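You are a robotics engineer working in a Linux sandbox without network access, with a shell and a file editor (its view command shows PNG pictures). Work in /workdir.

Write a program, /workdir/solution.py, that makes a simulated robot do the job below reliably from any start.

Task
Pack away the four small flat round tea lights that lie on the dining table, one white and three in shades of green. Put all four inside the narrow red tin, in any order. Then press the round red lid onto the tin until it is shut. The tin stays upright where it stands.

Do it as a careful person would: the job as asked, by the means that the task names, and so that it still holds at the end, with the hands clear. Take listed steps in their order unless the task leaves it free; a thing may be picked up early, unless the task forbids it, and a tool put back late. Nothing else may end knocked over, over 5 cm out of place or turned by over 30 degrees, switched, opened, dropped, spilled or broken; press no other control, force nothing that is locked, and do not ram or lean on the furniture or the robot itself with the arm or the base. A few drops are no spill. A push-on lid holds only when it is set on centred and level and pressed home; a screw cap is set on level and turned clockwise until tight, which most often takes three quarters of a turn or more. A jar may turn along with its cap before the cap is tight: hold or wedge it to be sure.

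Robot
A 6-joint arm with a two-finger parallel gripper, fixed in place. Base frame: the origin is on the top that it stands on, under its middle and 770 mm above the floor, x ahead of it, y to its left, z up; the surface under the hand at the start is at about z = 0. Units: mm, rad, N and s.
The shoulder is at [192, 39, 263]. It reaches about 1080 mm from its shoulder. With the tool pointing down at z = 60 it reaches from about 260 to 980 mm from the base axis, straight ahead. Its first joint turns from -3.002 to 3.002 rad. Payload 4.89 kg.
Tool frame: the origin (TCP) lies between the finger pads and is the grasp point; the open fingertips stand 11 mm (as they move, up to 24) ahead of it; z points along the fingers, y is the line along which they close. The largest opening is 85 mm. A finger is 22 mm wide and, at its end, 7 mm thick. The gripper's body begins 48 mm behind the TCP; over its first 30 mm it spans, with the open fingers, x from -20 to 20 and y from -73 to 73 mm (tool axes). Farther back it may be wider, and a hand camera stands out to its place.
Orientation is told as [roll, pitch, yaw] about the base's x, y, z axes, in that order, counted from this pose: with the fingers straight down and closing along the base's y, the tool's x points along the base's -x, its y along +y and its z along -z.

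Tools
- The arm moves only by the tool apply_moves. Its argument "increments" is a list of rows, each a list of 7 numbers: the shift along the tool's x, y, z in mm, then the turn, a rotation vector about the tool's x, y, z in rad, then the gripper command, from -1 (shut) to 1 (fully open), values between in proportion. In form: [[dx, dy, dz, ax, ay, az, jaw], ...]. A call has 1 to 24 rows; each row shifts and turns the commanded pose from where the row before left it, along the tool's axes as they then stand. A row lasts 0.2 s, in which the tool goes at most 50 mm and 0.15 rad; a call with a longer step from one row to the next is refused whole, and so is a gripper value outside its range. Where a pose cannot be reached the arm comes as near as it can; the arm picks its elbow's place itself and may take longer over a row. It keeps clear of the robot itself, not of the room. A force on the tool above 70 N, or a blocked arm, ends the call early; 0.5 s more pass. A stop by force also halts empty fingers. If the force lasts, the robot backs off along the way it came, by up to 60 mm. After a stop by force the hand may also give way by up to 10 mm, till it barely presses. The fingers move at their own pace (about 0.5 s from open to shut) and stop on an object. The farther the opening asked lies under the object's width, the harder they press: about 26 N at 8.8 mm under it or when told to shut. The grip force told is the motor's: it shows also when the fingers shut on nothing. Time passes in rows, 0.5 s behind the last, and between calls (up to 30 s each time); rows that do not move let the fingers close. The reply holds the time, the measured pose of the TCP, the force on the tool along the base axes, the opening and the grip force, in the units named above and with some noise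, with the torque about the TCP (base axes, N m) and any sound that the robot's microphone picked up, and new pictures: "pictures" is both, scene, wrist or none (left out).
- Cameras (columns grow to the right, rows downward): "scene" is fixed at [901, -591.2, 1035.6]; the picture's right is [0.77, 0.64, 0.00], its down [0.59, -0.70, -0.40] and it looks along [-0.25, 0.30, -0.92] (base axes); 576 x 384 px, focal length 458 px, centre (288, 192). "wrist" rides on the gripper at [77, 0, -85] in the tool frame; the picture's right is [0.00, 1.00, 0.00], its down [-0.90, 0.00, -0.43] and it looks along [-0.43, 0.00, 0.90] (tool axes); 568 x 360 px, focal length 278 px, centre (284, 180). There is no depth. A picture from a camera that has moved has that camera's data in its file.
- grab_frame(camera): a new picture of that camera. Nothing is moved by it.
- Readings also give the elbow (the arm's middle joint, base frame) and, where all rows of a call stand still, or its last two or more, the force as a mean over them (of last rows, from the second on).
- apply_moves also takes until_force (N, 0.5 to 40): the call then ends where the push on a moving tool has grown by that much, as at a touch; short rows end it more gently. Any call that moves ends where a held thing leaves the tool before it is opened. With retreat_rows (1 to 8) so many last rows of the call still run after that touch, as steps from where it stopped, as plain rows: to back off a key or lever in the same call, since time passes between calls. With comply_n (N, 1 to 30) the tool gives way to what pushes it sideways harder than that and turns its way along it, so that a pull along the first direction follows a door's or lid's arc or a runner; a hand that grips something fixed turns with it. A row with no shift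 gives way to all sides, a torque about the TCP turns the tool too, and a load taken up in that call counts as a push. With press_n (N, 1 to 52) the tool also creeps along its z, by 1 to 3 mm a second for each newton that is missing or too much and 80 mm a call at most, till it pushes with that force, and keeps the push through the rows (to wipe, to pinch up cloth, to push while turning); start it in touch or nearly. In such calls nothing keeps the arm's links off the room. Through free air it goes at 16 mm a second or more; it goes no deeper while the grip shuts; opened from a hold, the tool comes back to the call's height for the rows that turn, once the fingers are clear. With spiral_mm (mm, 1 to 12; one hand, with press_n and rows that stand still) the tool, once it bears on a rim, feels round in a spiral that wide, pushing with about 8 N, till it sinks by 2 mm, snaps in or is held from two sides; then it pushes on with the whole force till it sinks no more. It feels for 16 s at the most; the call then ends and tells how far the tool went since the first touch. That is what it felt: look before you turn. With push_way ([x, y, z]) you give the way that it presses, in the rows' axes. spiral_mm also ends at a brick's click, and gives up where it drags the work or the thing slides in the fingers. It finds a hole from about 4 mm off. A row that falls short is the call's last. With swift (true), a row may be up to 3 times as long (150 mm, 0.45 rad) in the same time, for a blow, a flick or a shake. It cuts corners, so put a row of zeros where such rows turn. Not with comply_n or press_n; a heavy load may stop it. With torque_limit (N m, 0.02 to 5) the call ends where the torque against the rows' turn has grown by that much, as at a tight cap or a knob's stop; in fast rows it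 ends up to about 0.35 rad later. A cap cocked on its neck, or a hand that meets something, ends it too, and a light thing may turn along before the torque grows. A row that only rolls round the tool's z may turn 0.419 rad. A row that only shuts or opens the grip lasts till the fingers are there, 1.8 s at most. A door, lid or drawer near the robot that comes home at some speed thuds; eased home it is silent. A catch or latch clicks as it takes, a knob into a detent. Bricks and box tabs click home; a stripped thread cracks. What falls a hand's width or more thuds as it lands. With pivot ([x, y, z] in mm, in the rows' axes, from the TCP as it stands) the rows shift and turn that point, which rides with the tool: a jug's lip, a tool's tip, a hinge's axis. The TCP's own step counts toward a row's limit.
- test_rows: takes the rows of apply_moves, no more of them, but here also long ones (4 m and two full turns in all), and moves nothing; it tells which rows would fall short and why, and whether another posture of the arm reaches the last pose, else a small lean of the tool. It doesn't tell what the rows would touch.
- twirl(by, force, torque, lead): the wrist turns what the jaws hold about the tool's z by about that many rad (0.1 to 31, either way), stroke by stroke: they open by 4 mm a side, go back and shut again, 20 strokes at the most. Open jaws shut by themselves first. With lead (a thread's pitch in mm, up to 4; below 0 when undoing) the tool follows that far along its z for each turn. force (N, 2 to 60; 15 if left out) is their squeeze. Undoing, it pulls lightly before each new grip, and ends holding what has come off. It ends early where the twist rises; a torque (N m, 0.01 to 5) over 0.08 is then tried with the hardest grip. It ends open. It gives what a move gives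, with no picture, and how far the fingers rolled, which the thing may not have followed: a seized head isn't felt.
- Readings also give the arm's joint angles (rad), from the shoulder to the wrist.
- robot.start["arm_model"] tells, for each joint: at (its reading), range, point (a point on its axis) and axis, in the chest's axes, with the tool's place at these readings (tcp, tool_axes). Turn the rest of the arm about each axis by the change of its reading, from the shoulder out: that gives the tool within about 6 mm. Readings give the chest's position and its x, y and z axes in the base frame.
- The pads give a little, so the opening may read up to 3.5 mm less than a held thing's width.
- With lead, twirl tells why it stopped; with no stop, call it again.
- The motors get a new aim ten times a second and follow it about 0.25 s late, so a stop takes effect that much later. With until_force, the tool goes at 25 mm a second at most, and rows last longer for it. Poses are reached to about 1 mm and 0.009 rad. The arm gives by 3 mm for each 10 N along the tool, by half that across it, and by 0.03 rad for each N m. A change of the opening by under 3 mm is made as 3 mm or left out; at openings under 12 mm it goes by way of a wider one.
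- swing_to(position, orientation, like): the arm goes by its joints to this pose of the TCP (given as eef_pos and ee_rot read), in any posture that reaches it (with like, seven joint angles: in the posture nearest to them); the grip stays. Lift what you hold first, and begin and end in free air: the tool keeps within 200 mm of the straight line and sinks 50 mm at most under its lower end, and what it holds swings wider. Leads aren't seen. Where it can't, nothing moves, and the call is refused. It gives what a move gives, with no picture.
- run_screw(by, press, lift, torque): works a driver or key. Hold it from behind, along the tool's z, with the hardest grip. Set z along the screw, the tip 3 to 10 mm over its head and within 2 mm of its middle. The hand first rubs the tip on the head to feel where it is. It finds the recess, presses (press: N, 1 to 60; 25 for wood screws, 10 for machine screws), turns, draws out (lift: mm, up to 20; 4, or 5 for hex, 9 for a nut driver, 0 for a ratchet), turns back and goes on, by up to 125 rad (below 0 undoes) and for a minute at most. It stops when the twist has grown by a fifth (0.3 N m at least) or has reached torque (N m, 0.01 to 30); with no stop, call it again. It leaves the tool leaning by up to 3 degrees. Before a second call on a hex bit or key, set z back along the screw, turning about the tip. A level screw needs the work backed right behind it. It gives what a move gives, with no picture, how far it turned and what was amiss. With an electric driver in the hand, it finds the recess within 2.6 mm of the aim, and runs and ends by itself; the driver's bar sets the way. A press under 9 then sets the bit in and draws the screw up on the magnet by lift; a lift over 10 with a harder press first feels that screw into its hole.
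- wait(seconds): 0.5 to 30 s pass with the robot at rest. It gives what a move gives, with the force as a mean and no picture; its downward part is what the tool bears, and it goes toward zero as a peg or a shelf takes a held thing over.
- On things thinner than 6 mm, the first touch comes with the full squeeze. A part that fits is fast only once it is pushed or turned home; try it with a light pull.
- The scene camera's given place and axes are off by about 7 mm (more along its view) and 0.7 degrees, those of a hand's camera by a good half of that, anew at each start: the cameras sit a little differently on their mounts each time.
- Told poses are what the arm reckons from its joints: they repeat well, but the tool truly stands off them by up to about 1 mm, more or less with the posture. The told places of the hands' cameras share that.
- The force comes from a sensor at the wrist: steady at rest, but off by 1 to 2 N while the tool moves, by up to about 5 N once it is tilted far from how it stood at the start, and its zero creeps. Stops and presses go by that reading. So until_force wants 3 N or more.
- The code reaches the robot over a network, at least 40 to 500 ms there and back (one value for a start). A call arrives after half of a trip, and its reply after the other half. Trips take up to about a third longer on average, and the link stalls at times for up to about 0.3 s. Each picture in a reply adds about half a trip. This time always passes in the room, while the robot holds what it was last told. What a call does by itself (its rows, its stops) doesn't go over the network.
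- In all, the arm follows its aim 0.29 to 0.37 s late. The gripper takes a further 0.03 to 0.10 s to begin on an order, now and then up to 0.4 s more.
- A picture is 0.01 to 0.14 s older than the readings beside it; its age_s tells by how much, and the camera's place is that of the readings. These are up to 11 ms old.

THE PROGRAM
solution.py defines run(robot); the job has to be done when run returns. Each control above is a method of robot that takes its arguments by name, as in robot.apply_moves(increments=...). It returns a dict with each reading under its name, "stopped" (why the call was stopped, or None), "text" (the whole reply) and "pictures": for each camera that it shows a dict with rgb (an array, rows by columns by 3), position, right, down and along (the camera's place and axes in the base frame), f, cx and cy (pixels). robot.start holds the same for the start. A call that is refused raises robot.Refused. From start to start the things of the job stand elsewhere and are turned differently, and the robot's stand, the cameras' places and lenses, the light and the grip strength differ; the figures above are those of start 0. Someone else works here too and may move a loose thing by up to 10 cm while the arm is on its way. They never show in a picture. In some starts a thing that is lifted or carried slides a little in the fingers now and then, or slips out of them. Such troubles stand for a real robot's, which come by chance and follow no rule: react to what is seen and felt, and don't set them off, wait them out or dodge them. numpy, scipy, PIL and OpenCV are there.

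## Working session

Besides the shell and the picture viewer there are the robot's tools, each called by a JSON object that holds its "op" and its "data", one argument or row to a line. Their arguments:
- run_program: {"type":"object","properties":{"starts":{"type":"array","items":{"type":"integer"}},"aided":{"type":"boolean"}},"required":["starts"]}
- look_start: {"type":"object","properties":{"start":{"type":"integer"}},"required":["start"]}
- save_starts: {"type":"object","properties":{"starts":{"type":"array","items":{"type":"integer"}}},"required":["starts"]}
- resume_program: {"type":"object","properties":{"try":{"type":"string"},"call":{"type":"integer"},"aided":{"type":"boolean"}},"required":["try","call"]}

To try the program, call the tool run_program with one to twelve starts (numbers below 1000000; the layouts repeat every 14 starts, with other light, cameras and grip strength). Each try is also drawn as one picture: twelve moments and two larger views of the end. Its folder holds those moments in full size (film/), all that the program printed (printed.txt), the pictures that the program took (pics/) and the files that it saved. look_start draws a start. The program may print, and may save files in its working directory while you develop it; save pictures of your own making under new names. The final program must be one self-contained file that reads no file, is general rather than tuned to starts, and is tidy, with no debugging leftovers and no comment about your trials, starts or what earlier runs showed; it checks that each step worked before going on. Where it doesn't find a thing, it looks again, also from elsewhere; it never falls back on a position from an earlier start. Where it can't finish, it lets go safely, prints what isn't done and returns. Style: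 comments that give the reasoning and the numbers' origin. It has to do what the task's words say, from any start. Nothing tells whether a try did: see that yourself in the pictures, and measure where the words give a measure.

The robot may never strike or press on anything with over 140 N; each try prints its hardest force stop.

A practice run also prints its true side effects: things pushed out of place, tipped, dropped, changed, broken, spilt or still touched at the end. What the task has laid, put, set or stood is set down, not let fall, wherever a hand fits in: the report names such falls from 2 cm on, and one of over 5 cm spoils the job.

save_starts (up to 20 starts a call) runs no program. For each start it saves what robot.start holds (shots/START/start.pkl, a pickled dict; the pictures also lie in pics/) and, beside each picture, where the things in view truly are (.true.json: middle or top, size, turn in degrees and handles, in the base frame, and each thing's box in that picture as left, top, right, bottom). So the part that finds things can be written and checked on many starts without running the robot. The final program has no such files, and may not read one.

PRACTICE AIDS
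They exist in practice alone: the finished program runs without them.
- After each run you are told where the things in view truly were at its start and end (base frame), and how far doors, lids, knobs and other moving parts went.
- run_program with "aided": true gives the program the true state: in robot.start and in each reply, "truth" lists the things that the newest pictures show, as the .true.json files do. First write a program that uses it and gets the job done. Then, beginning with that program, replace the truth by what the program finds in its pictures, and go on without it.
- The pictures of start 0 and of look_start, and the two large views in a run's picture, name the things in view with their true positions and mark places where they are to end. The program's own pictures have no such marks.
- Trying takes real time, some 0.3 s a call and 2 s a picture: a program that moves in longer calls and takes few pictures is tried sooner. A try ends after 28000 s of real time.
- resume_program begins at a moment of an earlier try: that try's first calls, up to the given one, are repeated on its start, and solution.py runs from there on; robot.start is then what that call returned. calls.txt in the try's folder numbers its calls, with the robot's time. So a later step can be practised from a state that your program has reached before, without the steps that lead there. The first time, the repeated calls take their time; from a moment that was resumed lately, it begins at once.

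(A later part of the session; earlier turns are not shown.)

{"op": "run_program", "data": {
  "starts": [7],
  "aided": true
}}

```text
start 7: the program ran to its end; ended at 183 s after 101 calls; force stops 0; side effects: none; picture: runs/004_start7/film.png
truly, at the start (base frame, mm): tea light middle [186.0, 581.0, 7.0], turned 101.0 degrees; storage tin middle [205.0, 764.0, 55.0], turned 81.0 degrees; tea light middle [214.0, 903.0, 7.0], turned -95.0 degrees; tea light middle [374.0, 813.0, 7.0], turned -9.0 degrees; tea light middle [389.0, 672.0, 7.0], turned -45.0 degrees; storage tin lid middle [311.0, 566.0, 8.0], turned -45.0 degrees
truly, at the end (base frame, mm): storage tin middle [206.0, 766.0, 55.0], turned 82.0 degrees; storage tin lid middle [206.0, 766.0, 105.0], turned -43.0 degrees; salt dish middle [502.0, 927.0, 14.0], turned -45.0 degrees
.7] [0.002, -0.002, 1.201] F [-1.0, -0.8, 11.2] T [-0.07, 0.05, 0.03] w 76.3 43.7 q [1.208, 0.853, 0.0, 1.204, 2.058, 1.569, 0.007] None {'mean force': [-0.78, -1.25, 9.45], "joints allow a turn about the tool's z of": [2.967, -2.967]}
press 15 t 167.7 [206.0, 765.0, 116.6] [0.002, -0.002, 1.201] F [-1.4, -1.5, 13.6] T [-0.03, 0.04, 0.02] w 76.3 43.3 q [1.208, 0.853, 0.0, 1.206, 2.061, 1.569, 0.007] None {'mean force': [-1.54, -1.68, 13.7], "joints allow a turn about the tool's z of": [2.967, -2.967], 'heard': 'snap'}
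press 20 t 170.2 [206.1, 765.4, 116.5] [0.001, -0.005, 1.201] F [0.2, -1.4, 20.7] T [0.01, 0.05, 0.03] w 76.3 43.9 q [1.21, 0.853, 0.0, 1.208, 2.066, 1.569, 0.009] None {'mean force': [-1.26, -2.67, 19.15], "joints allow a turn about the tool's z of": [2.967, -2.967]}
press 25 t 172.7 [206.1, 765.7, 116.6] [0.001, -0.007, 1.201] F [-0.5, -1.7, 25.0] T [-0.05, 0.0, 0.02] w 76.3 43.7 q [1.21, 0.855, 0.0, 1.208, 2.068, 1.569, 0.009] None {'mean force': [-0.76, -2.36, 24.32], "joints allow a turn about the tool's z of": [2.967, -2.967]}
press 30 t 175.2 [206.3, 765.9, 106.0] [0.0, -0.009, 1.199] F [-0.7, -2.2, 27.6] T [-0.04, -0.05, 0.0] w 76.3 43.4 q [1.21, 0.867, 0.0, 1.213, 2.089, 1.571, 0.01] None {'mean force': [-0.22, -1.4, 23.75], "joints allow a turn about the tool's z of": [2.967, -2.967]}
press 35 t 177.8 [205.8, 765.6, 82.7] [0.002, -0.007, 1.197] F [-0.2, 1.3, 17.1] T [-0.04, -0.02, -0.06] w 76.0 43.4 q [1.21, 0.897, 0.0, 1.223, 2.126, 1.569, 0.01] None {'mean force': [0.08, -0.45, 22.06], "joints allow a turn about the tool's z of": [2.967, -2.967]}
open t 180.5 [205.8, 765.6, 83.0] [0.002, -0.005, 1.199] F [-0.1, 0.1, 0.1] T [-0.02, 0.0, 0.02] w 85.1 0.1 q [1.21, 0.895, 0.0, 1.223, 2.124, 1.569, 0.01] None {'mean force': [-0.12, 0.05, 0.46], "joints allow a turn about the tool's z of": [2.967, -2.967]}
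up t 182.2 [205.1, 763.3, 190.2] [-0.003, 0.005, 1.199] F [0.1, 0.3, 0.0] T [-0.03, 0.02, 0.01] w 85.1 0.2 q [1.211, 0.777, 0.0, 1.14, 1.911, 1.574, 0.012] None {"joints allow a turn about the tool's z of": [2.967, -2.967]}
[{'name': 'storage tin', 'centre': [206.0, 766.0, 55.0], 'size': [68.0, 68.0, 110.0], 'yaw': 82.0, 'tilt': 0, 'foot_top_z': [0.0, 110.0]}, {'name': 'storage tin lid', 'centre': [206.0, 766.0, 105.0], 'size': [76.0, 76.0, 16.0], 'yaw': -43.0, 'tilt': 0, 'foot_top_z': [97.0, 113.0]}, {'name': 'salt dish', 'centre': [502.0, 927.0, 14.0], 'size': [68.0, 65.0, 28.0], 'yaw': -45.0, 'tilt': 0, 'foot_top_z': [0.0, 28.0]}]
```

```bash
cd /workdir; sed -e 's/ q \[[^]]*\]//' -e 's/"joints allow[^]]*\]//' runs/004_start7/printed.txt | cut -c1-260 | head -64
```

```text
touch 85 t 10.2 [199.6, 481.0, 11.1] [0.002, 0.002, 1.197] F [-0.4, 0.3, 1.2] T [-0.03, -0.05, 0.02] w 85.1 0.4 stopped in row 17: the force on the tool changed by as much as was asked; the commanded pose now lies on the row's line, as far along as the tool go
   rest t 11.5 [199.6, 481.0, 11.2] [0.002, 0.002, 1.197] F [-0.5, 0.1, 1.2] T [-0.02, -0.06, 0.02] w 85.1 0.3 None {'mean force': [-0.53, 0.1, 1.15]}
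touch 76 t 19.1 [200.2, 480.5, 14.7] [-0.003, -0.004, 1.197] F [0.6, 0.1, 1.2] T [-0.02, 0.08, 0.01] w 76.3 0.1 stopped in row 15: the force on the tool changed by as much as was asked; the commanded pose now lies on the row's line, as far along as the tool go
   rest t 20.4 [200.2, 480.5, 14.7] [-0.003, -0.004, 1.197] F [0.8, 0.0, 1.2] T [0.02, 0.08, 0.0] w 76.3 0.6 None {'mean force': [0.46, 0.06, 1.34]}
touch 60 t 27.4 [199.6, 480.1, 19.3] [0.0, 0.003, 1.197] F [0.3, 0.0, 0.5] T [0.03, 0.03, 0.03] w 59.9 0.0 stopped in row 12: the force on the tool changed by as much as was asked; the commanded pose now lies on the row's line, as far along as the tool got {, 
   rest t 28.6 [199.6, 480.1, 19.3] [0.0, 0.003, 1.197] F [0.6, 0.0, 0.4] T [0.01, 0.08, 0.03] w 59.9 0.0 None {'mean force': [0.37, -0.05, 0.5]}
touch 48 t 35.1 [199.7, 479.7, 21.6] [0.0, 0.003, 1.206] F [-0.1, -0.4, 1.1] T [0.06, -0.02, 0.05] w 48.1 0.0 stopped in row 9: the force on the tool changed by as much as was asked; the commanded pose now lies on the row's line, as far along as the tool got {
   rest t 36.4 [199.7, 479.7, 21.6] [0.0, 0.003, 1.206] F [0.1, -0.1, 0.6] T [0.02, 0.0, 0.04] w 48.1 0.1 None {'mean force': [-0.03, -0.23, 0.81]}
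touch 38 t 42.7 [200.8, 480.1, 23.1] [0.0, 0.003, 1.197] F [0.0, -0.4, 0.6] T [0.04, 0.01, 0.04] w 38.0 0.0 stopped in row 9: the force on the tool changed by as much as was asked; the commanded pose now lies on the row's line, as far along as the tool got {, 
   rest t 44.0 [200.8, 480.1, 23.1] [0.0, 0.003, 1.197] F [0.0, -0.1, 0.5] T [0.01, 0.02, 0.03] w 38.0 0.1 None {'mean force': [-0.01, -0.05, 0.48]}
touch 20 t 50.0 [200.4, 480.4, 24.4] [0.0, 0.0, 1.197] F [0.0, -0.1, 0.5] T [0.02, -0.01, 0.05] w 20.0 0.0 stopped in row 7: the force on the tool changed by as much as was asked; the commanded pose now lies on the row's line, as far along as the tool got {, '
   rest t 51.3 [200.4, 480.3, 24.4] [0.0, 0.0, 1.197] F [0.1, -0.1, 0.4] T [0.03, 0.02, 0.04] w 20.0 0.1 None {'mean force': [0.21, -0.28, 0.23]}
down t 59.1 [185.9, 581.1, 25.8] [-0.002, -0.001, 1.197] F [0.0, -0.2, 0.3] T [0.01, -0.01, 0.04] w 56.0 0.1 None {}
grip t 60.9 [185.7, 581.1, 25.6] [-0.002, -0.001, 1.197] F [0.3, 0.1, 0.5] T [-0.02, 0.05, 0.07] w 38.0 34.4 None {'mean force': [0.07, 0.02, 0.41], }
up t 63.1 [186.5, 580.2, 160.3] [0.004, 0.002, 1.206] F [0.3, 0.0, 0.0] T [0.02, 0.03, 0.03] w 36.7 24.4 None {}
over t 65.2 [205.5, 764.5, 160.6] [0.003, 0.0, 1.197] F [-0.3, -0.3, -0.4] T [0.04, -0.05, 0.02] w 36.7 24.7 None {}
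over t 66.4 [205.7, 763.9, 140.7] [-0.005, -0.005, 1.197] F [0.3, 0.0, 0.2] T [0.0, 0.04, 0.01] w 36.7 24.8 None {}
in t 69.2 [205.4, 763.7, 127.4] [-0.003, -0.005, 1.197] F [0.1, -0.2, 1.2] T [0.01, 0.07, 0.05] w 36.7 25.1 stopped in row 10: the force on the tool changed by as much as was asked; the commanded pose now lies on the row's line, as far along as the tool got {,
back t 70.3 [205.4, 763.9, 135.4] [0.002, 0.004, 1.206] F [-0.2, 0.2, -0.2] T [-0.03, -0.03, 0.02] w 36.7 24.7 None {}
open t 72.0 [205.3, 763.9, 135.1] [0.002, 0.005, 1.206] F [0.0, 0.3, -0.7] T [-0.03, -0.01, 0.02] w 41.6 0.1 None {'mean force': [0.03, 0.25, -0.28], , 'heard': 'thud'}
out t 73.2 [204.4, 764.2, 160.0] [0.004, -0.004, 1.197] F [-0.2, -0.1, -0.4] T [0.03, -0.03, 0.0] w 41.6 0.0 None {}
[([205.0, 764.0, 11.0], 0), ([205.0, 764.0, 55.0], 0), ([214.0, 903.0, 7.0], 0), ([374.0, 813.0, 7.0], 0), ([389.0, 672.0, 7.0], 0), ([311.0, 566.0, 8.0], 0), ([502.0, 927.0, 14.0], 0), ([615.0, 1026.0, 54.0], 0)]
down t 81.5 [214.2, 903.8, 25.8] [-0.003, 0.0, 1.196] F [0.2, 0.2, 0.0] T [-0.03, 0.02, 0.04] w 56.9 0.1 None {}
grip t 83.5 [214.3, 903.8, 26.0] [-0.003, 0.0, 1.196] F [0.1, 0.2, 0.4] T [-0.03, -0.01, 0.04] w 36.7 25.6 None {'mean force': [0.16, 0.12, 0.32], }
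up t 85.1 [214.6, 902.4, 160.0] [0.005, -0.002, 1.204] F [-0.1, -0.1, -0.4] T [0.01, -0.01, 0.01] w 36.7 26.2 None {}
over t 87.0 [204.6, 764.2, 161.1] [-0.003, 0.0, 1.195] F [0.1, 0.2, -0.2] T [-0.03, 0.0, 0.03] w 36.7 25.8 None {}
over t 88.2 [205.2, 764.2, 139.4] [0.005, 0.003, 1.206] F [0.0, 0.0, 0.2] T [0.01, 0.02, 0.04] w 36.7 26.3 None {}
in t 91.0 [205.4, 764.9, 127.4] [0.002, 0.002, 1.204] F [-0.6, -0.2, 0.9] T [-0.02, -0.06, 0.04] w 36.7 26.0 stopped in row 9: the force on the tool changed by as much as was asked; the commanded pose now lies on the row's line, as far along as the tool got {,
back t 92.2 [204.0, 763.1, 135.8] [0.002, 0.002, 1.196] F [0.0, -0.4, -0.6] T [0.05, -0.02, 0.01] w 36.7 26.5 None {}
open t 93.9 [204.1, 763.3, 135.7] [0.002, 0.002, 1.196] F [0.2, -0.1, -0.4] T [0.01, 0.02, 0.01] w 41.6 0.0 None {'mean force': [0.23, -0.02, -0.32], }
out t 95.1 [205.1, 764.0, 159.4] [-0.005, -0.002, 1.203] F [0.2, 0.3, 0.1] T [-0.04, 0.05, 0.02] w 41.6 0.0 None {}
[([205.0, 764.0, 55.0], 0), ([204.0, 763.0, 25.0], 0), ([374.0, 813.0, 7.0], 0), ([389.0, 672.0, 7.0], 0), ([311.0, 566.0, 8.0], 0), ([502.0, 927.0, 14.0], 0), ([615.0, 1026.0, 54.0], 0)]
down t 103.8 [374.0, 813.5, 29.3] [-0.005, 0.0, 1.196] F [0.1, -0.1, 0.5] T [0.01, 0.01, 0.02] w 56.9 0.2 None {}
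grip t 105.8 [374.0, 813.7, 29.7] [0.004, 0.001, 1.196] F [-0.1, 0.2, 0.2] T [-0.04, -0.04, 0.02] w 36.7 26.9 None {'mean force': [-0.15, 0.22, 0.36], }
up t 107.4 [373.2, 812.8, 158.9] [-0.005, 0.0, 1.204] F [-0.1, 0.3, 0.1] T [-0.06, -0.04, 0.01] w 36.7 26.3 None {}
over t 109.3 [205.2, 763.9, 160.3] [0.002, -0.002, 1.194] F [-0.2, 0.2, -0.3] T [0.0, -0.01, 0.02] w 36.7 26.2 None {}
over t 110.5 [205.4, 764.6, 140.0] [0.002, -0.002, 1.203] F [-0.1, 0.1, 0.3] T [-0.02, -0.04, 0.02] w 36.7 26.5 None {}
in t 113.1 [205.3, 765.0, 127.2] [0.002, -0.002, 1.203] F [-0.1, 0.2, 1.1] T [-0.04, -0.03, 0.02] w 36.7 26.4 stopped in row 9: the force on the tool changed by as much as was asked; the commanded pose now lies on the row's line, as far along as the tool got {
back t 114.2 [204.8, 763.0, 135.2] [0.0, 0.007, 1.202] F [-0.1, 0.2, -0.3] T [-0.02, -0.02, 0.04] w 36.7 26.6 None {}
open t 115.9 [204.6, 763.1, 135.2] [-0.002, 0.007, 1.202] F [-0.2, 0.3, -0.2] T [-0.03, -0.03, 0.04] w 41.6 0.1 None {'mean force': [-0.18, 0.21, -0.2], }
out t 117.2 [204.7, 764.2, 160.4] [0.002, -0.002, 1.194] F [-0.1, 0.1, -0.2] T [0.0, -0.01, -0.01] w 41.9 0.1 None {}
[([205.0, 764.0, 55.0], 0), ([204.0, 762.0, 39.0], 0), ([389.0, 672.0, 7.0], 0), ([311.0, 566.0, 8.0], 0), ([502.0, 927.0, 14.0], 0), ([615.0, 1026.0, 54.0], 0)]
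down t 126.1 [388.9, 671.9, 28.7] [-0.001, -0.004, 1.204] F [0.0, -0.1, 0.4] T [0.05, 0.0, 0.02] w 55.6 0.1 None {}
grip t 128.0 [388.7, 671.9, 29.0] [-0.003, -0.006, 1.204] F [0.0, -0.1, 0.1] T [0.02, 0.0, 0.02] w 37.6 30.4 None {'mean force': [-0.06, 0.01, 0.23], }
up t 129.6 [389.7, 672.4, 160.5] [0.002, 0.0, 1.196] F [0.2, 0.2, -0.5] T [-0.03, 0.04, 0.01] w 37.6 30.6 None {}
over t 131.6 [204.4, 763.6, 159.8] [0.0, 0.002, 1.196] F [0.1, 0.3, -0.6] T [-0.02, -0.01, 0.03] w 37.6 30.7 None {}
over t 132.8 [205.5, 764.0, 140.0] [0.002, 0.002, 1.204] F [-0.1, -0.3, 0.2] T [0.03, -0.04, 0.03] w 37.6 30.5 None {}
in t 135.6 [205.8, 764.0, 127.3] [0.0, 0.002, 1.204] F [-0.2, -0.2, 1.2] T [0.01, 0.0, 0.02] w 37.6 30.2 stopped in row 9: the force on the tool changed by as much as was asked; the commanded pose now lies on the row's line, as far along as the tool got {, 'st
back t 136.7 [204.7, 763.8, 135.4] [0.002, 0.0, 1.204] F [0.3, 0.1, -0.5] T [0.0, 0.07, 0.02] w 37.6 30.0 None {}
open t 138.4 [204.7, 763.8, 135.3] [0.002, 0.002, 1.195] F [0.2, 0.1, -0.2] T [0.01, 0.05, 0.01] w 42.5 0.2 None {'mean force': [0.33, 0.05, -0.15], }
out t 139.6 [204.7, 763.8, 160.2] [0.002, 0.0, 1.204] F [0.1, 0.2, -0.3] T [-0.06, 0.01, 0.0] w 42.5 0.0 None {}
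[([205.0, 764.0, 55.0], 0), ([204.0, 762.0, 39.0], 0), ([205.0, 764.0, 53.0], 0), ([311.0, 566.0, 8.0], 0), ([502.0, 927.0, 14.0], 0), ([615.0, 1026.0, 54.0], 0)]
down t 148.5 [310.9, 565.7, 19.5] [-0.002, 0.002, 1.204] F [-0.5, 0.1, 0.6] T [0.0, -0.06, 0.04] w 85.1 0.0 None {}
grip t 150.3 [311.0, 565.6, 19.8] [0.0, 0.0, 1.204] F [-0.6, 0.3, 0.4] T [-0.02, -0.06, 0.03] w 76.3 44.1 None {'mean force': [-0.26, -0.02, 0.6], }
up t 152.0 [310.9, 566.7, 149.9] [0.004, 0.004, 1.197] F [0.0, 0.1, -0.5] T [-0.01, 0.0, 0.0] w 76.3 43.8 None {}
over t 154.0 [204.3, 763.7, 149.5] [-0.005, -0.002, 1.204] F [0.2, 0.0, 0.2] T [0.0, 0.01, 0.02] w 76.3 43.7 None {}
over t 155.2 [205.6, 764.0, 135.7] [0.003, -0.002, 1.195] F [-0.4, 0.6, 0.2] T [-0.09, -0.06, 0.04] w 76.3 44.1 None {}
touch t 159.6 [205.5, 764.1, 117.9] [0.003, 0.0, 1.195] F [-0.3, -0.5, 0.9] T [0.03, -0.01, 0.06] w 76.3 44.1 stopped in row 18: the force on the tool changed by as much as was asked; the commanded pose now lies on the row's line, as far along as the tool got 
press 5 t 162.6 [205.7, 764.4, 117.8] [0.002, 0.0, 1.202] F [-0.5, 0.0, 5.9] T [0.07, 0.04, 0.07] w 76.3 43.6 None {'mean force': [-0.54, -0.72, 4.66], }
press 10 t 165.1 [206.1, 764.8, 117.7] [0.002, -0.002, 1.201] F [-1.0, -0.8, 11.2] T [-0.07, 0.05, 0.03] w 76.3 43.7 None {'mean force': [-0.78, -1.25, 9.45], }
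press 15 t 167.7 [206.0, 765.0, 116.6] [0.002, -0.002, 1.201] F [-1.4, -1.5, 13.6] T [-0.03, 0.04, 0.02] w 76.3 43.3 None {'mean force': [-1.54, -1.68, 13.7], , 'heard': 'snap'}
press 20 t 170.2 [206.1, 765.4, 116.5] [0.001, -0.005, 1.201] F [0.2, -1.4, 20.7] T [0.01, 0.05, 0.03] w 76.3 43.9 None {'mean force': [-1.26, -2.67, 19.15], }
press 25 t 172.7 [206.1, 765.7, 116.6] [0.001, -0.007, 1.201] F [-0.5, -1.7, 25.0] T [-0.05, 0.0, 0.02] w 76.3 43.7 None {'mean force': [-0.76, -2.36, 24.32], }
press 30 t 175.2 [206.3, 765.9, 106.0] [0.0, -0.009, 1.199] F [-0.7, -2.2, 27.6] T [-0.04, -0.05, 0.0] w 76.3 43.4 None {'mean force': [-0.22, -1.4, 23.75], }
```

View /workdir/runs/004_start7/film.png

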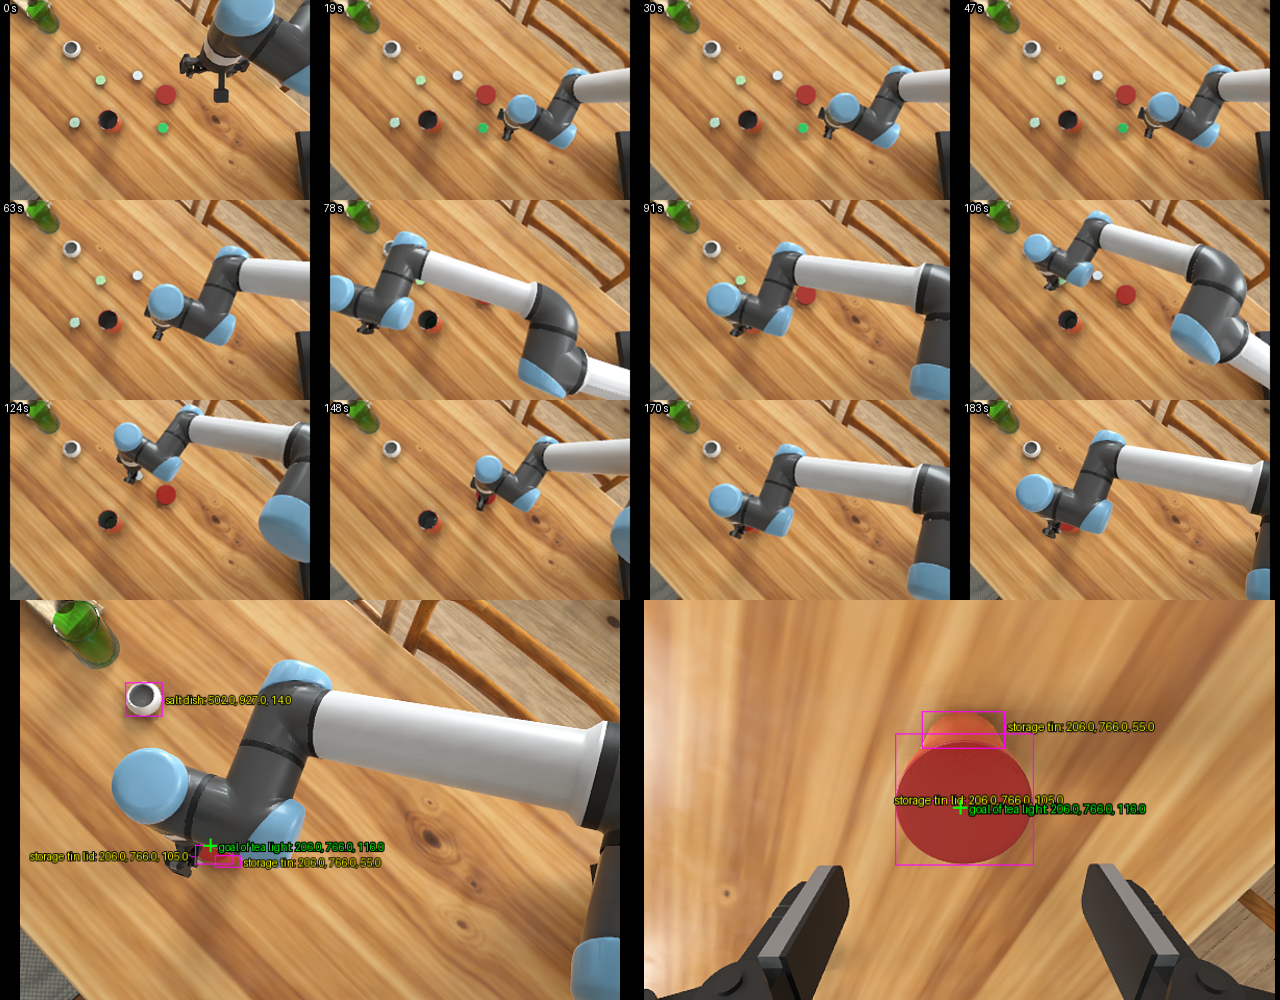

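```bash
cd /workdir; python3 -c "
import pickle,cv2,numpy as np
L=pickle.load(open('runs/004_start7/log.pkl','rb'))
print(len(L))
idx=[0,1,2,3,5,8,9,10,43,44,47,49]
idx=[0,1,3,5,7,10,43,44,46,47,49,51]
ims=[L[i]['pictures']['wrist']['rgb'] for i in idx]
cv2.imwrite('my/a.png',np.vstack([np.hstack(ims[k:k+3]) for k in range(0,12,3)])[:,:,::-1])
"; grep -h 'stopped in' runs/004_start7/printed.txt | head -1 | cut -c150-600
```

```text
51
.569, -0.18] stopped in row 17: the force on the tool changed by as much as was asked; the commanded pose now lies on the row's line, as far along as the tool got {"joints allow a turn about the tool's z of": [3.142, -2.793], 'stopped in row 17': "the force on the tool changed by as much as was asked; the commanded pose now lies on the row's line, as far along as the tool got"}Traceback (most recent call last):
  File "<string>", line 7, in <module>
    ims=[L[i]['pictures']['wrist']['rgb'] for i in idx]
         ~^^^
IndexError: list index out of range
```

View /workdir/my/a.png

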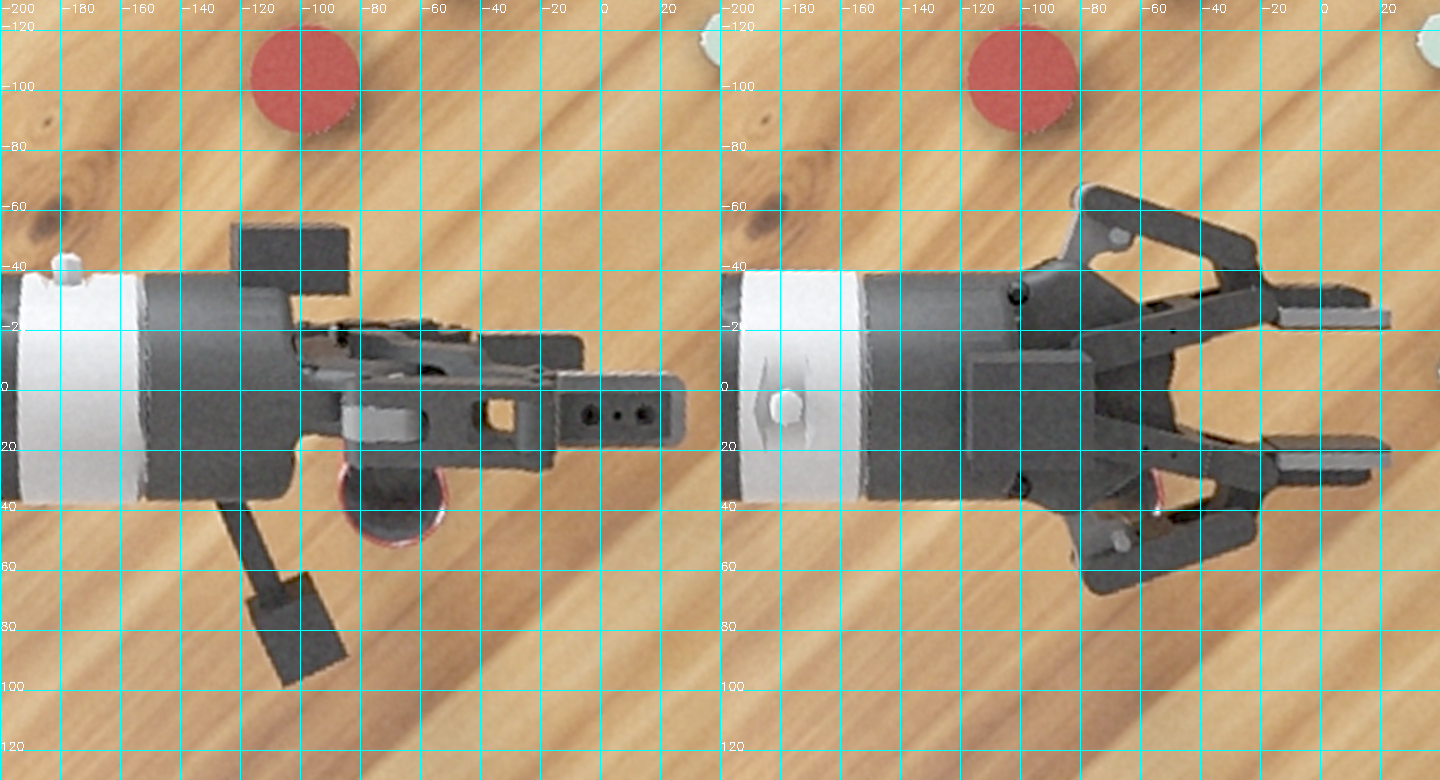

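```bash
cd /workdir; python3 -c "
import pickle,cv2,numpy as np
L=pickle.load(open('runs/004_start7/log.pkl','rb'))
idx=[0,1,3,5,7,10,39,41,42,44,46,48]
ims=[L[i]['pictures']['wrist']['rgb'] for i in idx]
for i in idx: print(i,L[i]['eef_pos'])
cv2.imwrite('my/a.png',np.vstack([np.hstack(ims[k:k+3]) for k in range(0,12,3)])[:,:,::-1])
"
```

```text
0 [184.8, 580.8, 160.0]
1 [185.8, 581.3, 60.2]
3 [185.7, 581.1, 25.6]
5 [205.5, 764.5, 160.6]
7 [205.3, 763.9, 135.1]
10 [214.2, 902.5, 160.3]
39 [204.7, 763.8, 160.2]
41 [310.0, 565.7, 159.3]
42 [311.0, 565.7, 60.2]
44 [311.0, 565.6, 19.8]
46 [204.3, 763.7, 149.5]
48 [205.5, 764.1, 117.9]
```

View /workdir/my/a.png

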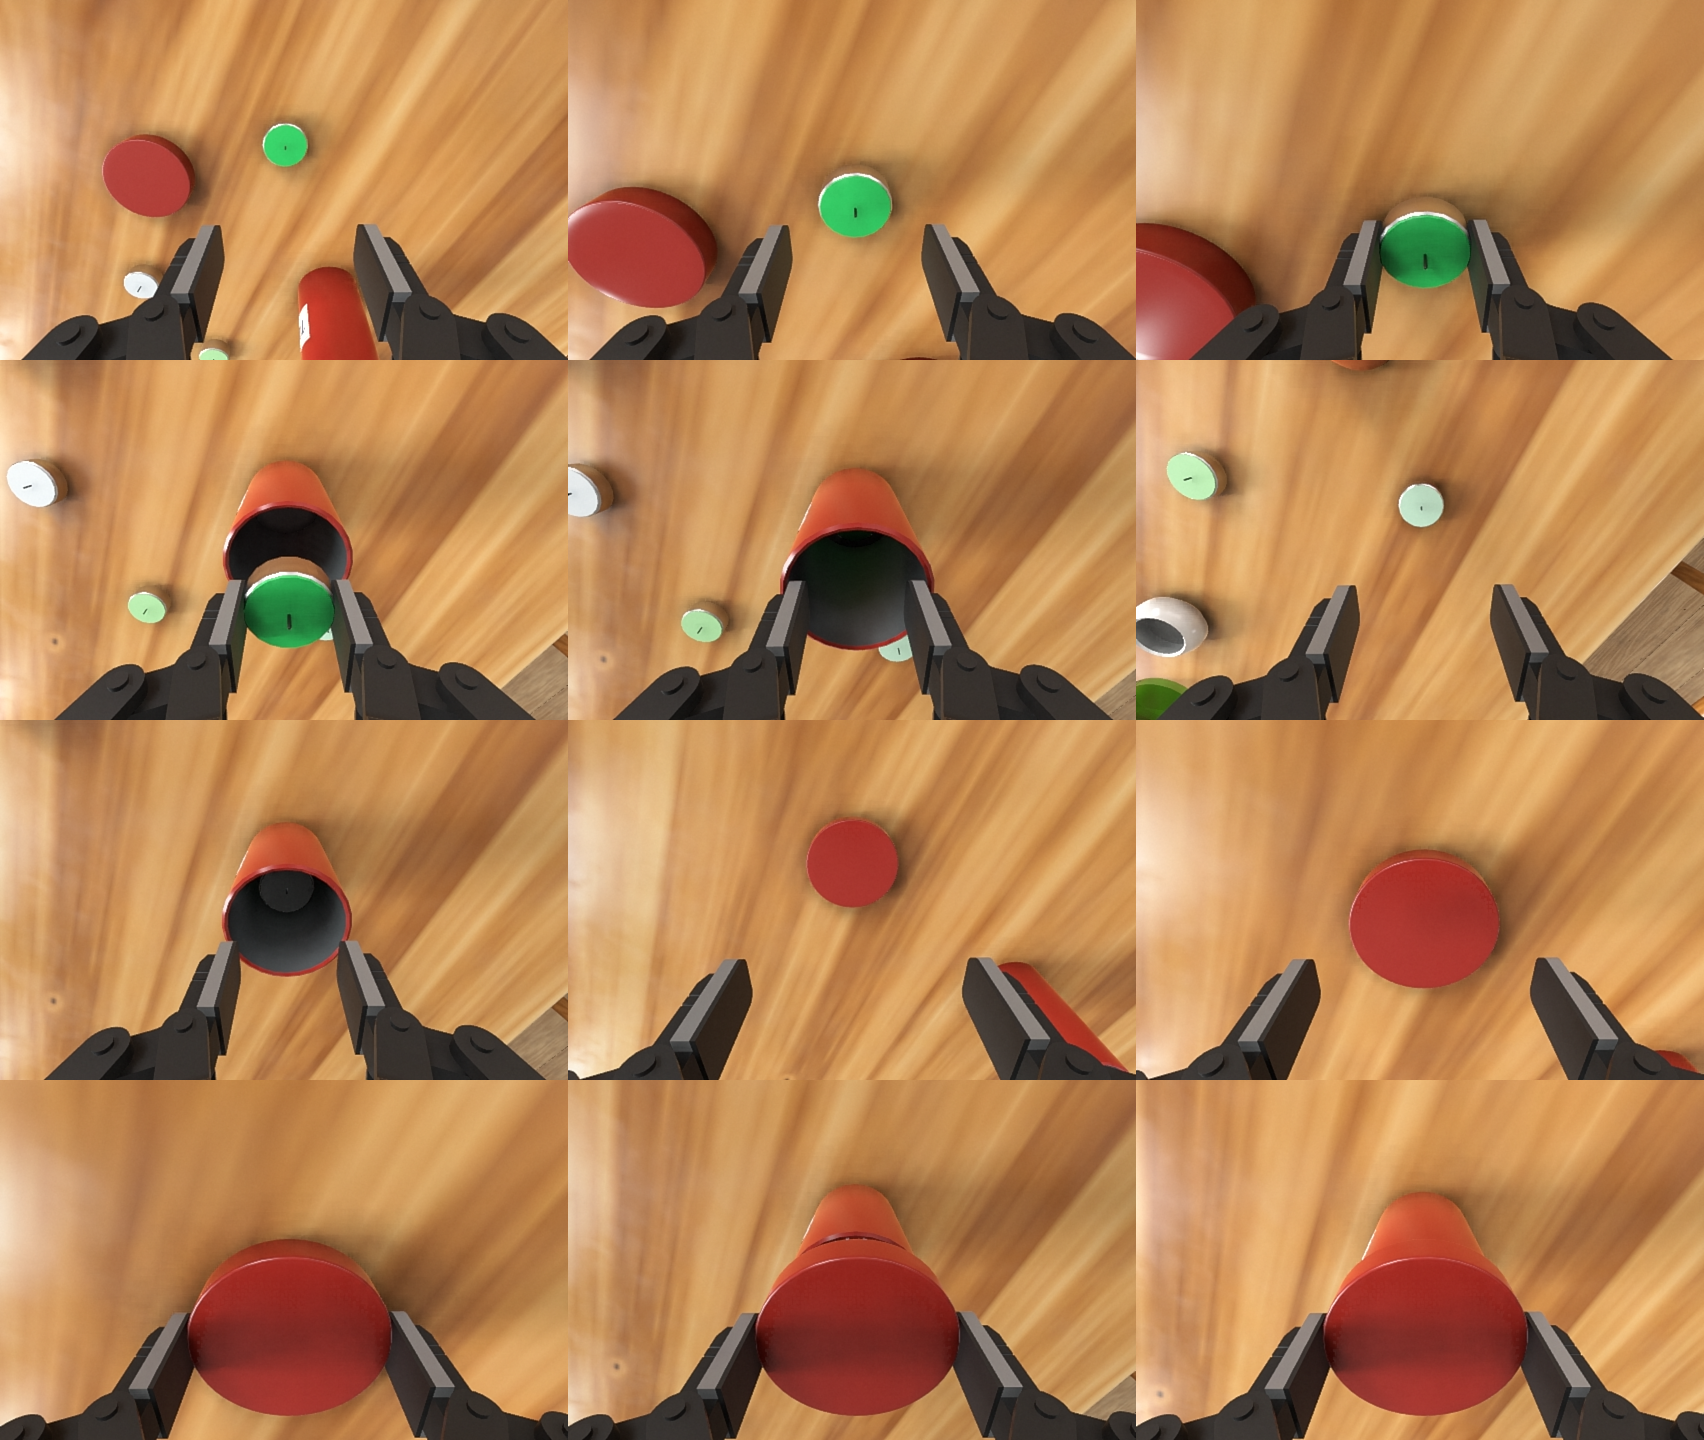

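{"op": "save_starts", "data": {
  "starts": [20,21,22,23,24,25,26,27,28,29,30,31,32,33,34,35,36,37,38,39]
}}

```text
shots/20: start.pkl, pics/000_scene.true.json, pics/000_wrist.true.json
shots/21: start.pkl, pics/000_scene.true.json, pics/000_wrist.true.json
shots/22: start.pkl, pics/000_scene.true.json, pics/000_wrist.true.json
shots/23: start.pkl, pics/000_scene.true.json, pics/000_wrist.true.json
shots/24: start.pkl, pics/000_scene.true.json, pics/000_wrist.true.json
shots/25: start.pkl, pics/000_scene.true.json, pics/000_wrist.true.json
shots/26: start.pkl, pics/000_scene.true.json, pics/000_wrist.true.json
shots/27: start.pkl, pics/000_scene.true.json, pics/000_wrist.true.json
shots/28: start.pkl, pics/000_scene.true.json, pics/000_wrist.true.json
shots/29: start.pkl, pics/000_scene.true.json, pics/000_wrist.true.json
shots/30: start.pkl, pics/000_scene.true.json, pics/000_wrist.true.json
shots/31: start.pkl, pics/000_scene.true.json, pics/000_wrist.true.json
shots/32: start.pkl, pics/000_scene.true.json, pics/000_wrist.true.json
shots/33: start.pkl, pics/000_scene.true.json, pics/000_wrist.true.json
shots/34: start.pkl, pics/000_scene.true.json, pics/000_wrist.true.json
shots/35: start.pkl, pics/000_scene.true.json, pics/000_wrist.true.json
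shots/36: start.pkl, pics/000_scene.true.json, pics/000_wrist.true.json
shots/37: start.pkl, pics/000_scene.true.json, pics/000_wrist.true.json
shots/38: start.pkl, pics/000_scene.true.json, pics/000_wrist.true.json
shots/39: start.pkl, pics/000_scene.true.json, pics/000_wrist.true.json
```

{"op": "save_starts", "data": {
  "starts": [40,41,42,43,44,45,46,47,48,49,50,51,52,53,54,55,56,57,58,59]
}}

```text
shots/40: start.pkl, pics/000_scene.true.json, pics/000_wrist.true.json
shots/41: start.pkl, pics/000_scene.true.json, pics/000_wrist.true.json
shots/42: start.pkl, pics/000_scene.true.json, pics/000_wrist.true.json
shots/43: start.pkl, pics/000_scene.true.json, pics/000_wrist.true.json
shots/44: start.pkl, pics/000_scene.true.json, pics/000_wrist.true.json
shots/45: start.pkl, pics/000_scene.true.json, pics/000_wrist.true.json
shots/46: start.pkl, pics/000_scene.true.json, pics/000_wrist.true.json
shots/47: start.pkl, pics/000_scene.true.json, pics/000_wrist.true.json
shots/48: start.pkl, pics/000_scene.true.json, pics/000_wrist.true.json
shots/49: start.pkl, pics/000_scene.true.json, pics/000_wrist.true.json
shots/50: start.pkl, pics/000_scene.true.json, pics/000_wrist.true.json
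shots/51: start.pkl, pics/000_scene.true.json, pics/000_wrist.true.json
shots/52: start.pkl, pics/000_scene.true.json, pics/000_wrist.true.json
shots/53: start.pkl, pics/000_scene.true.json, pics/000_wrist.true.json
shots/54: start.pkl, pics/000_scene.true.json, pics/000_wrist.true.json
shots/55: start.pkl, pics/000_scene.true.json, pics/000_wrist.true.json
shots/56: start.pkl, pics/000_scene.true.json, pics/000_wrist.true.json
shots/57: start.pkl, pics/000_scene.true.json, pics/000_wrist.true.json
shots/58: start.pkl, pics/000_scene.true.json, pics/000_wrist.true.json
shots/59: start.pkl, pics/000_scene.true.json, pics/000_wrist.true.json
```

{"op": "save_starts", "data": {
  "starts": [60,61,62,63,64,65,66,67,68,69,70,71,72,73,74,75,76,77,78,79]
}}

```text
shots/60: start.pkl, pics/000_scene.true.json, pics/000_wrist.true.json
shots/61: start.pkl, pics/000_scene.true.json, pics/000_wrist.true.json
shots/62: start.pkl, pics/000_scene.true.json, pics/000_wrist.true.json
shots/63: start.pkl, pics/000_scene.true.json, pics/000_wrist.true.json
shots/64: start.pkl, pics/000_scene.true.json, pics/000_wrist.true.json
shots/65: start.pkl, pics/000_scene.true.json, pics/000_wrist.true.json
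shots/66: start.pkl, pics/000_scene.true.json, pics/000_wrist.true.json
shots/67: start.pkl, pics/000_scene.true.json, pics/000_wrist.true.json
shots/68: start.pkl, pics/000_scene.true.json, pics/000_wrist.true.json
shots/69: start.pkl, pics/000_scene.true.json, pics/000_wrist.true.json
shots/70: start.pkl, pics/000_scene.true.json, pics/000_wrist.true.json
shots/71: start.pkl, pics/000_scene.true.json, pics/000_wrist.true.json
shots/72: start.pkl, pics/000_scene.true.json, pics/000_wrist.true.json
shots/73: start.pkl, pics/000_scene.true.json, pics/000_wrist.true.json
shots/74: start.pkl, pics/000_scene.true.json, pics/000_wrist.true.json
shots/75: start.pkl, pics/000_scene.true.json, pics/000_wrist.true.json
shots/76: start.pkl, pics/000_scene.true.json, pics/000_wrist.true.json
shots/77: start.pkl, pics/000_scene.true.json, pics/000_wrist.true.json
shots/78: start.pkl, pics/000_scene.true.json, pics/000_wrist.true.json
shots/79: start.pkl, pics/000_scene.true.json, pics/000_wrist.true.json
```

```bash
cd /workdir; python3 -c "
import pickle,json,numpy as np,cv2
ims=[]
rows=[]
for s in range(80):
    d=pickle.load(open(f'shots/{s}/start.pkl','rb'))
    p=d['pictures']['scene']; rgb=p['rgb']
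    T=json.load(open(f'shots/{s}/pics/000_scene.true.json'))['things']
    tl=[t for t in T if t['name']=='tea light']
    tin=[t for t in T if t['name']=='storage tin']
    cols=[]
    for t in tl:
        b=t['box'];cx=(b[0]+b[2])//2;cy=(b[1]+b[3])//2
        cols.append(np.median(rgb[cy-3:cy+4,cx-3:cx+4].reshape(-1,3),0).astype(int).tolist())
    if s%4==0 or len(tl)<4 or not tin: print(s,len(tl),len(tin),rgb.shape,p['f'],np.median(rgb.reshape(-1,3),0),cols,[t['centre'][:2] for t in tin])
    if s>=20: ims.append(cv2.resize(rgb,(192,128),interpolation=cv2.INTER_AREA))
cv2.imwrite('my/a.png',np.vstack([np.hstack(ims[k:k+10]) for k in range(0,60,10)])[:,:,::-1])
"
```

```text
0 4 1 (384, 576, 3) 458.1 [203. 151.  97.] [[55, 200, 100], [214, 244, 220], [188, 238, 177], [238, 245, 246]] [[820.0, -187.0]]
4 4 1 (384, 576, 3) 394.1 [217. 163. 107.] [[64, 218, 113], [209, 243, 221], [192, 248, 184], [254, 255, 255]] [[796.0, -331.0]]
8 4 1 (384, 576, 3) 444.6 [189. 144.  93.] [[52, 190, 96], [192, 222, 203], [169, 216, 160], [215, 222, 226]] [[906.0, 226.0]]
12 4 1 (384, 576, 3) 388.8 [180. 137.  90.] [[55, 192, 97], [191, 217, 195], [172, 220, 161], [221, 227, 230]] [[320.0, -514.0]]
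16 4 1 (384, 576, 3) 527.5 [211. 154.  93.] [[66, 218, 112], [210, 243, 217], [192, 244, 180], [244, 251, 250]] [[179.0, 698.0]]
20 4 1 (384, 576, 3) 527.5 [173. 122.  75.] [[45, 164, 82], [154, 176, 157], [151, 192, 142], [195, 198, 204]] [[751.0, 399.0]]
24 4 1 (384, 576, 3) 527.5 [176. 135.  91.] [[52, 191, 96], [188, 221, 201], [164, 215, 158], [211, 221, 227]] [[621.0, -49.0]]
28 4 1 (384, 576, 3) 502.7 [205. 154.  97.] [[54, 204, 106], [209, 246, 230], [186, 244, 187], [234, 248, 254]] [[820.0, -187.0]]
32 4 1 (384, 576, 3) 460.6 [176. 131.  86.] [[50, 182, 95], [178, 210, 195], [163, 213, 163], [210, 219, 229]] [[796.0, -331.0]]
36 4 1 (384, 576, 3) 504.7 [193. 147.  93.] [[51, 185, 94], [193, 228, 209], [168, 220, 162], [215, 225, 232]] [[906.0, 226.0]]
40 4 1 (384, 576, 3) 448.7 [181. 132.  83.] [[54, 191, 94], [183, 215, 189], [167, 218, 157], [219, 229, 230]] [[320.0, -514.0]]
44 4 1 (384, 576, 3) 527.5 [172. 127.  78.] [[54, 186, 96], [172, 203, 183], [158, 205, 152], [206, 214, 218]] [[179.0, 698.0]]
48 4 1 (384, 576, 3) 377.5 [161. 124.  85.] [[46, 170, 88], [148, 178, 163], [151, 199, 151], [191, 202, 211]] [[751.0, 399.0]]
52 4 1 (384, 576, 3) 320.1 [191. 141.  90.] [[58, 198, 97], [199, 226, 200], [170, 215, 153], [228, 232, 228]] [[621.0, -49.0]]
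56 4 1 (384, 576, 3) 285.6 [150. 116.  80.] [[54, 166, 82], [191, 212, 189], [166, 205, 149], [209, 211, 209]] [[820.0, -187.0]]
60 4 1 (384, 576, 3) 413.6 [185. 141.  91.] [[60, 203, 102], [187, 224, 195], [170, 225, 161], [226, 237, 235]] [[796.0, -331.0]]
64 4 1 (384, 576, 3) 437.0 [178. 137.  92.] [[52, 186, 98], [184, 220, 204], [159, 211, 159], [203, 215, 224]] [[906.0, 226.0]]
68 4 1 (384, 576, 3) 505.9 [197. 147.  92.] [[58, 201, 105], [194, 229, 209], [177, 231, 173], [229, 239, 247]] [[320.0, -514.0]]
72 4 1 (384, 576, 3) 391.9 [168. 126.  83.] [[54, 186, 96], [170, 199, 178], [159, 205, 151], [202, 209, 215]] [[179.0, 698.0]]
76 4 1 (384, 576, 3) 436.0 [207. 154.  98.] [[55, 204, 104], [186, 218, 197], [177, 229, 173], [236, 244, 249]] [[751.0, 399.0]]
```

View /workdir/my/a.png

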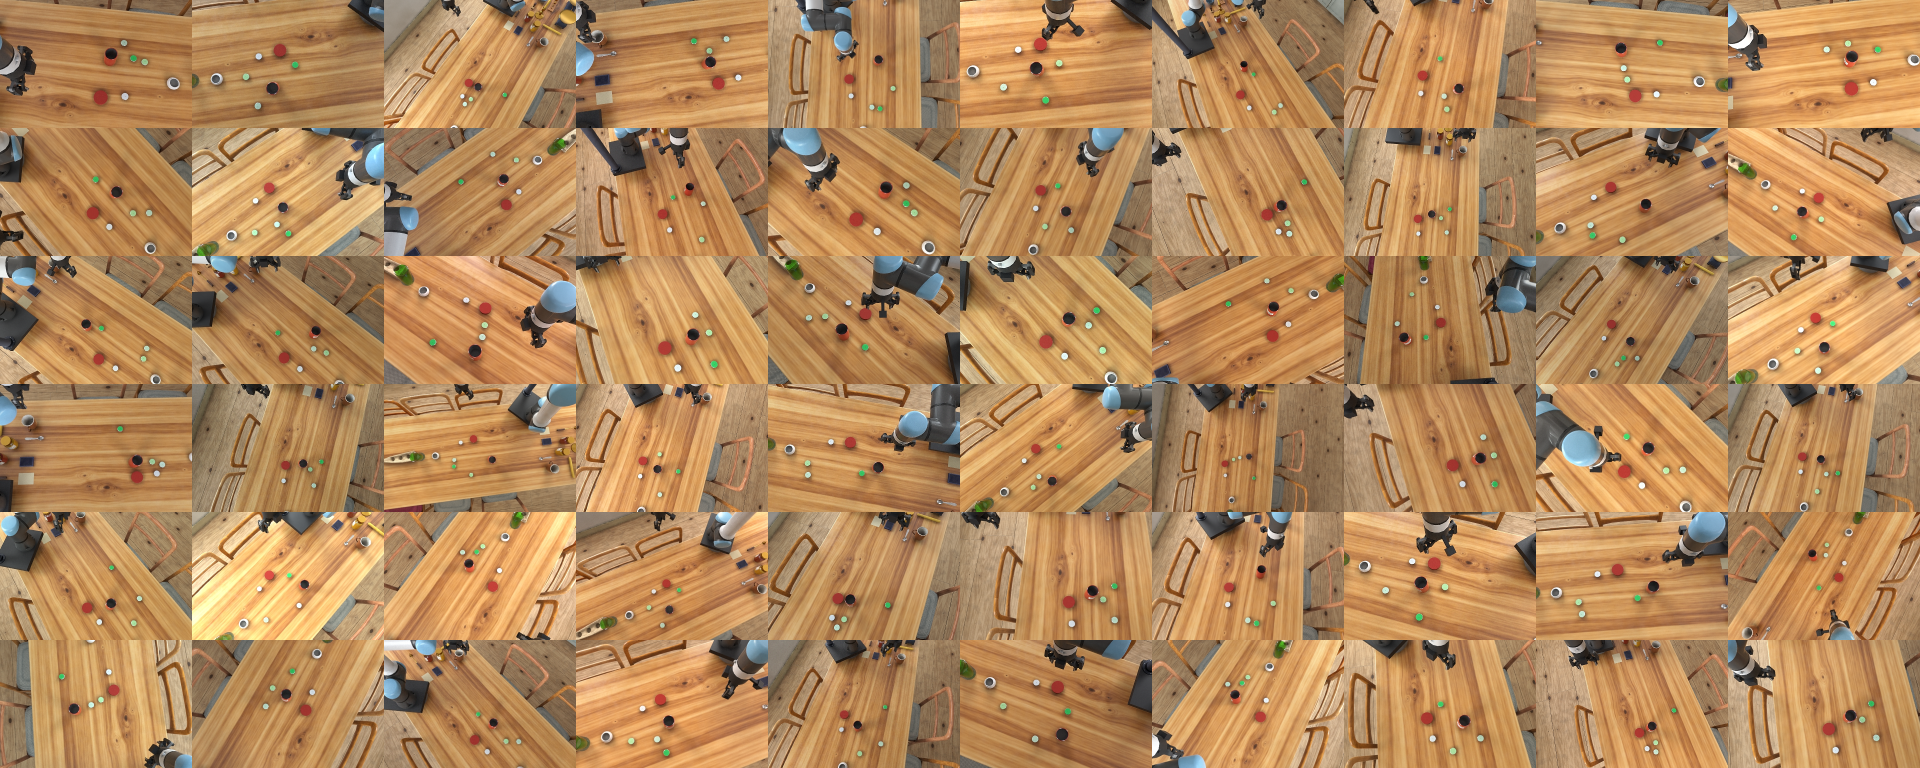

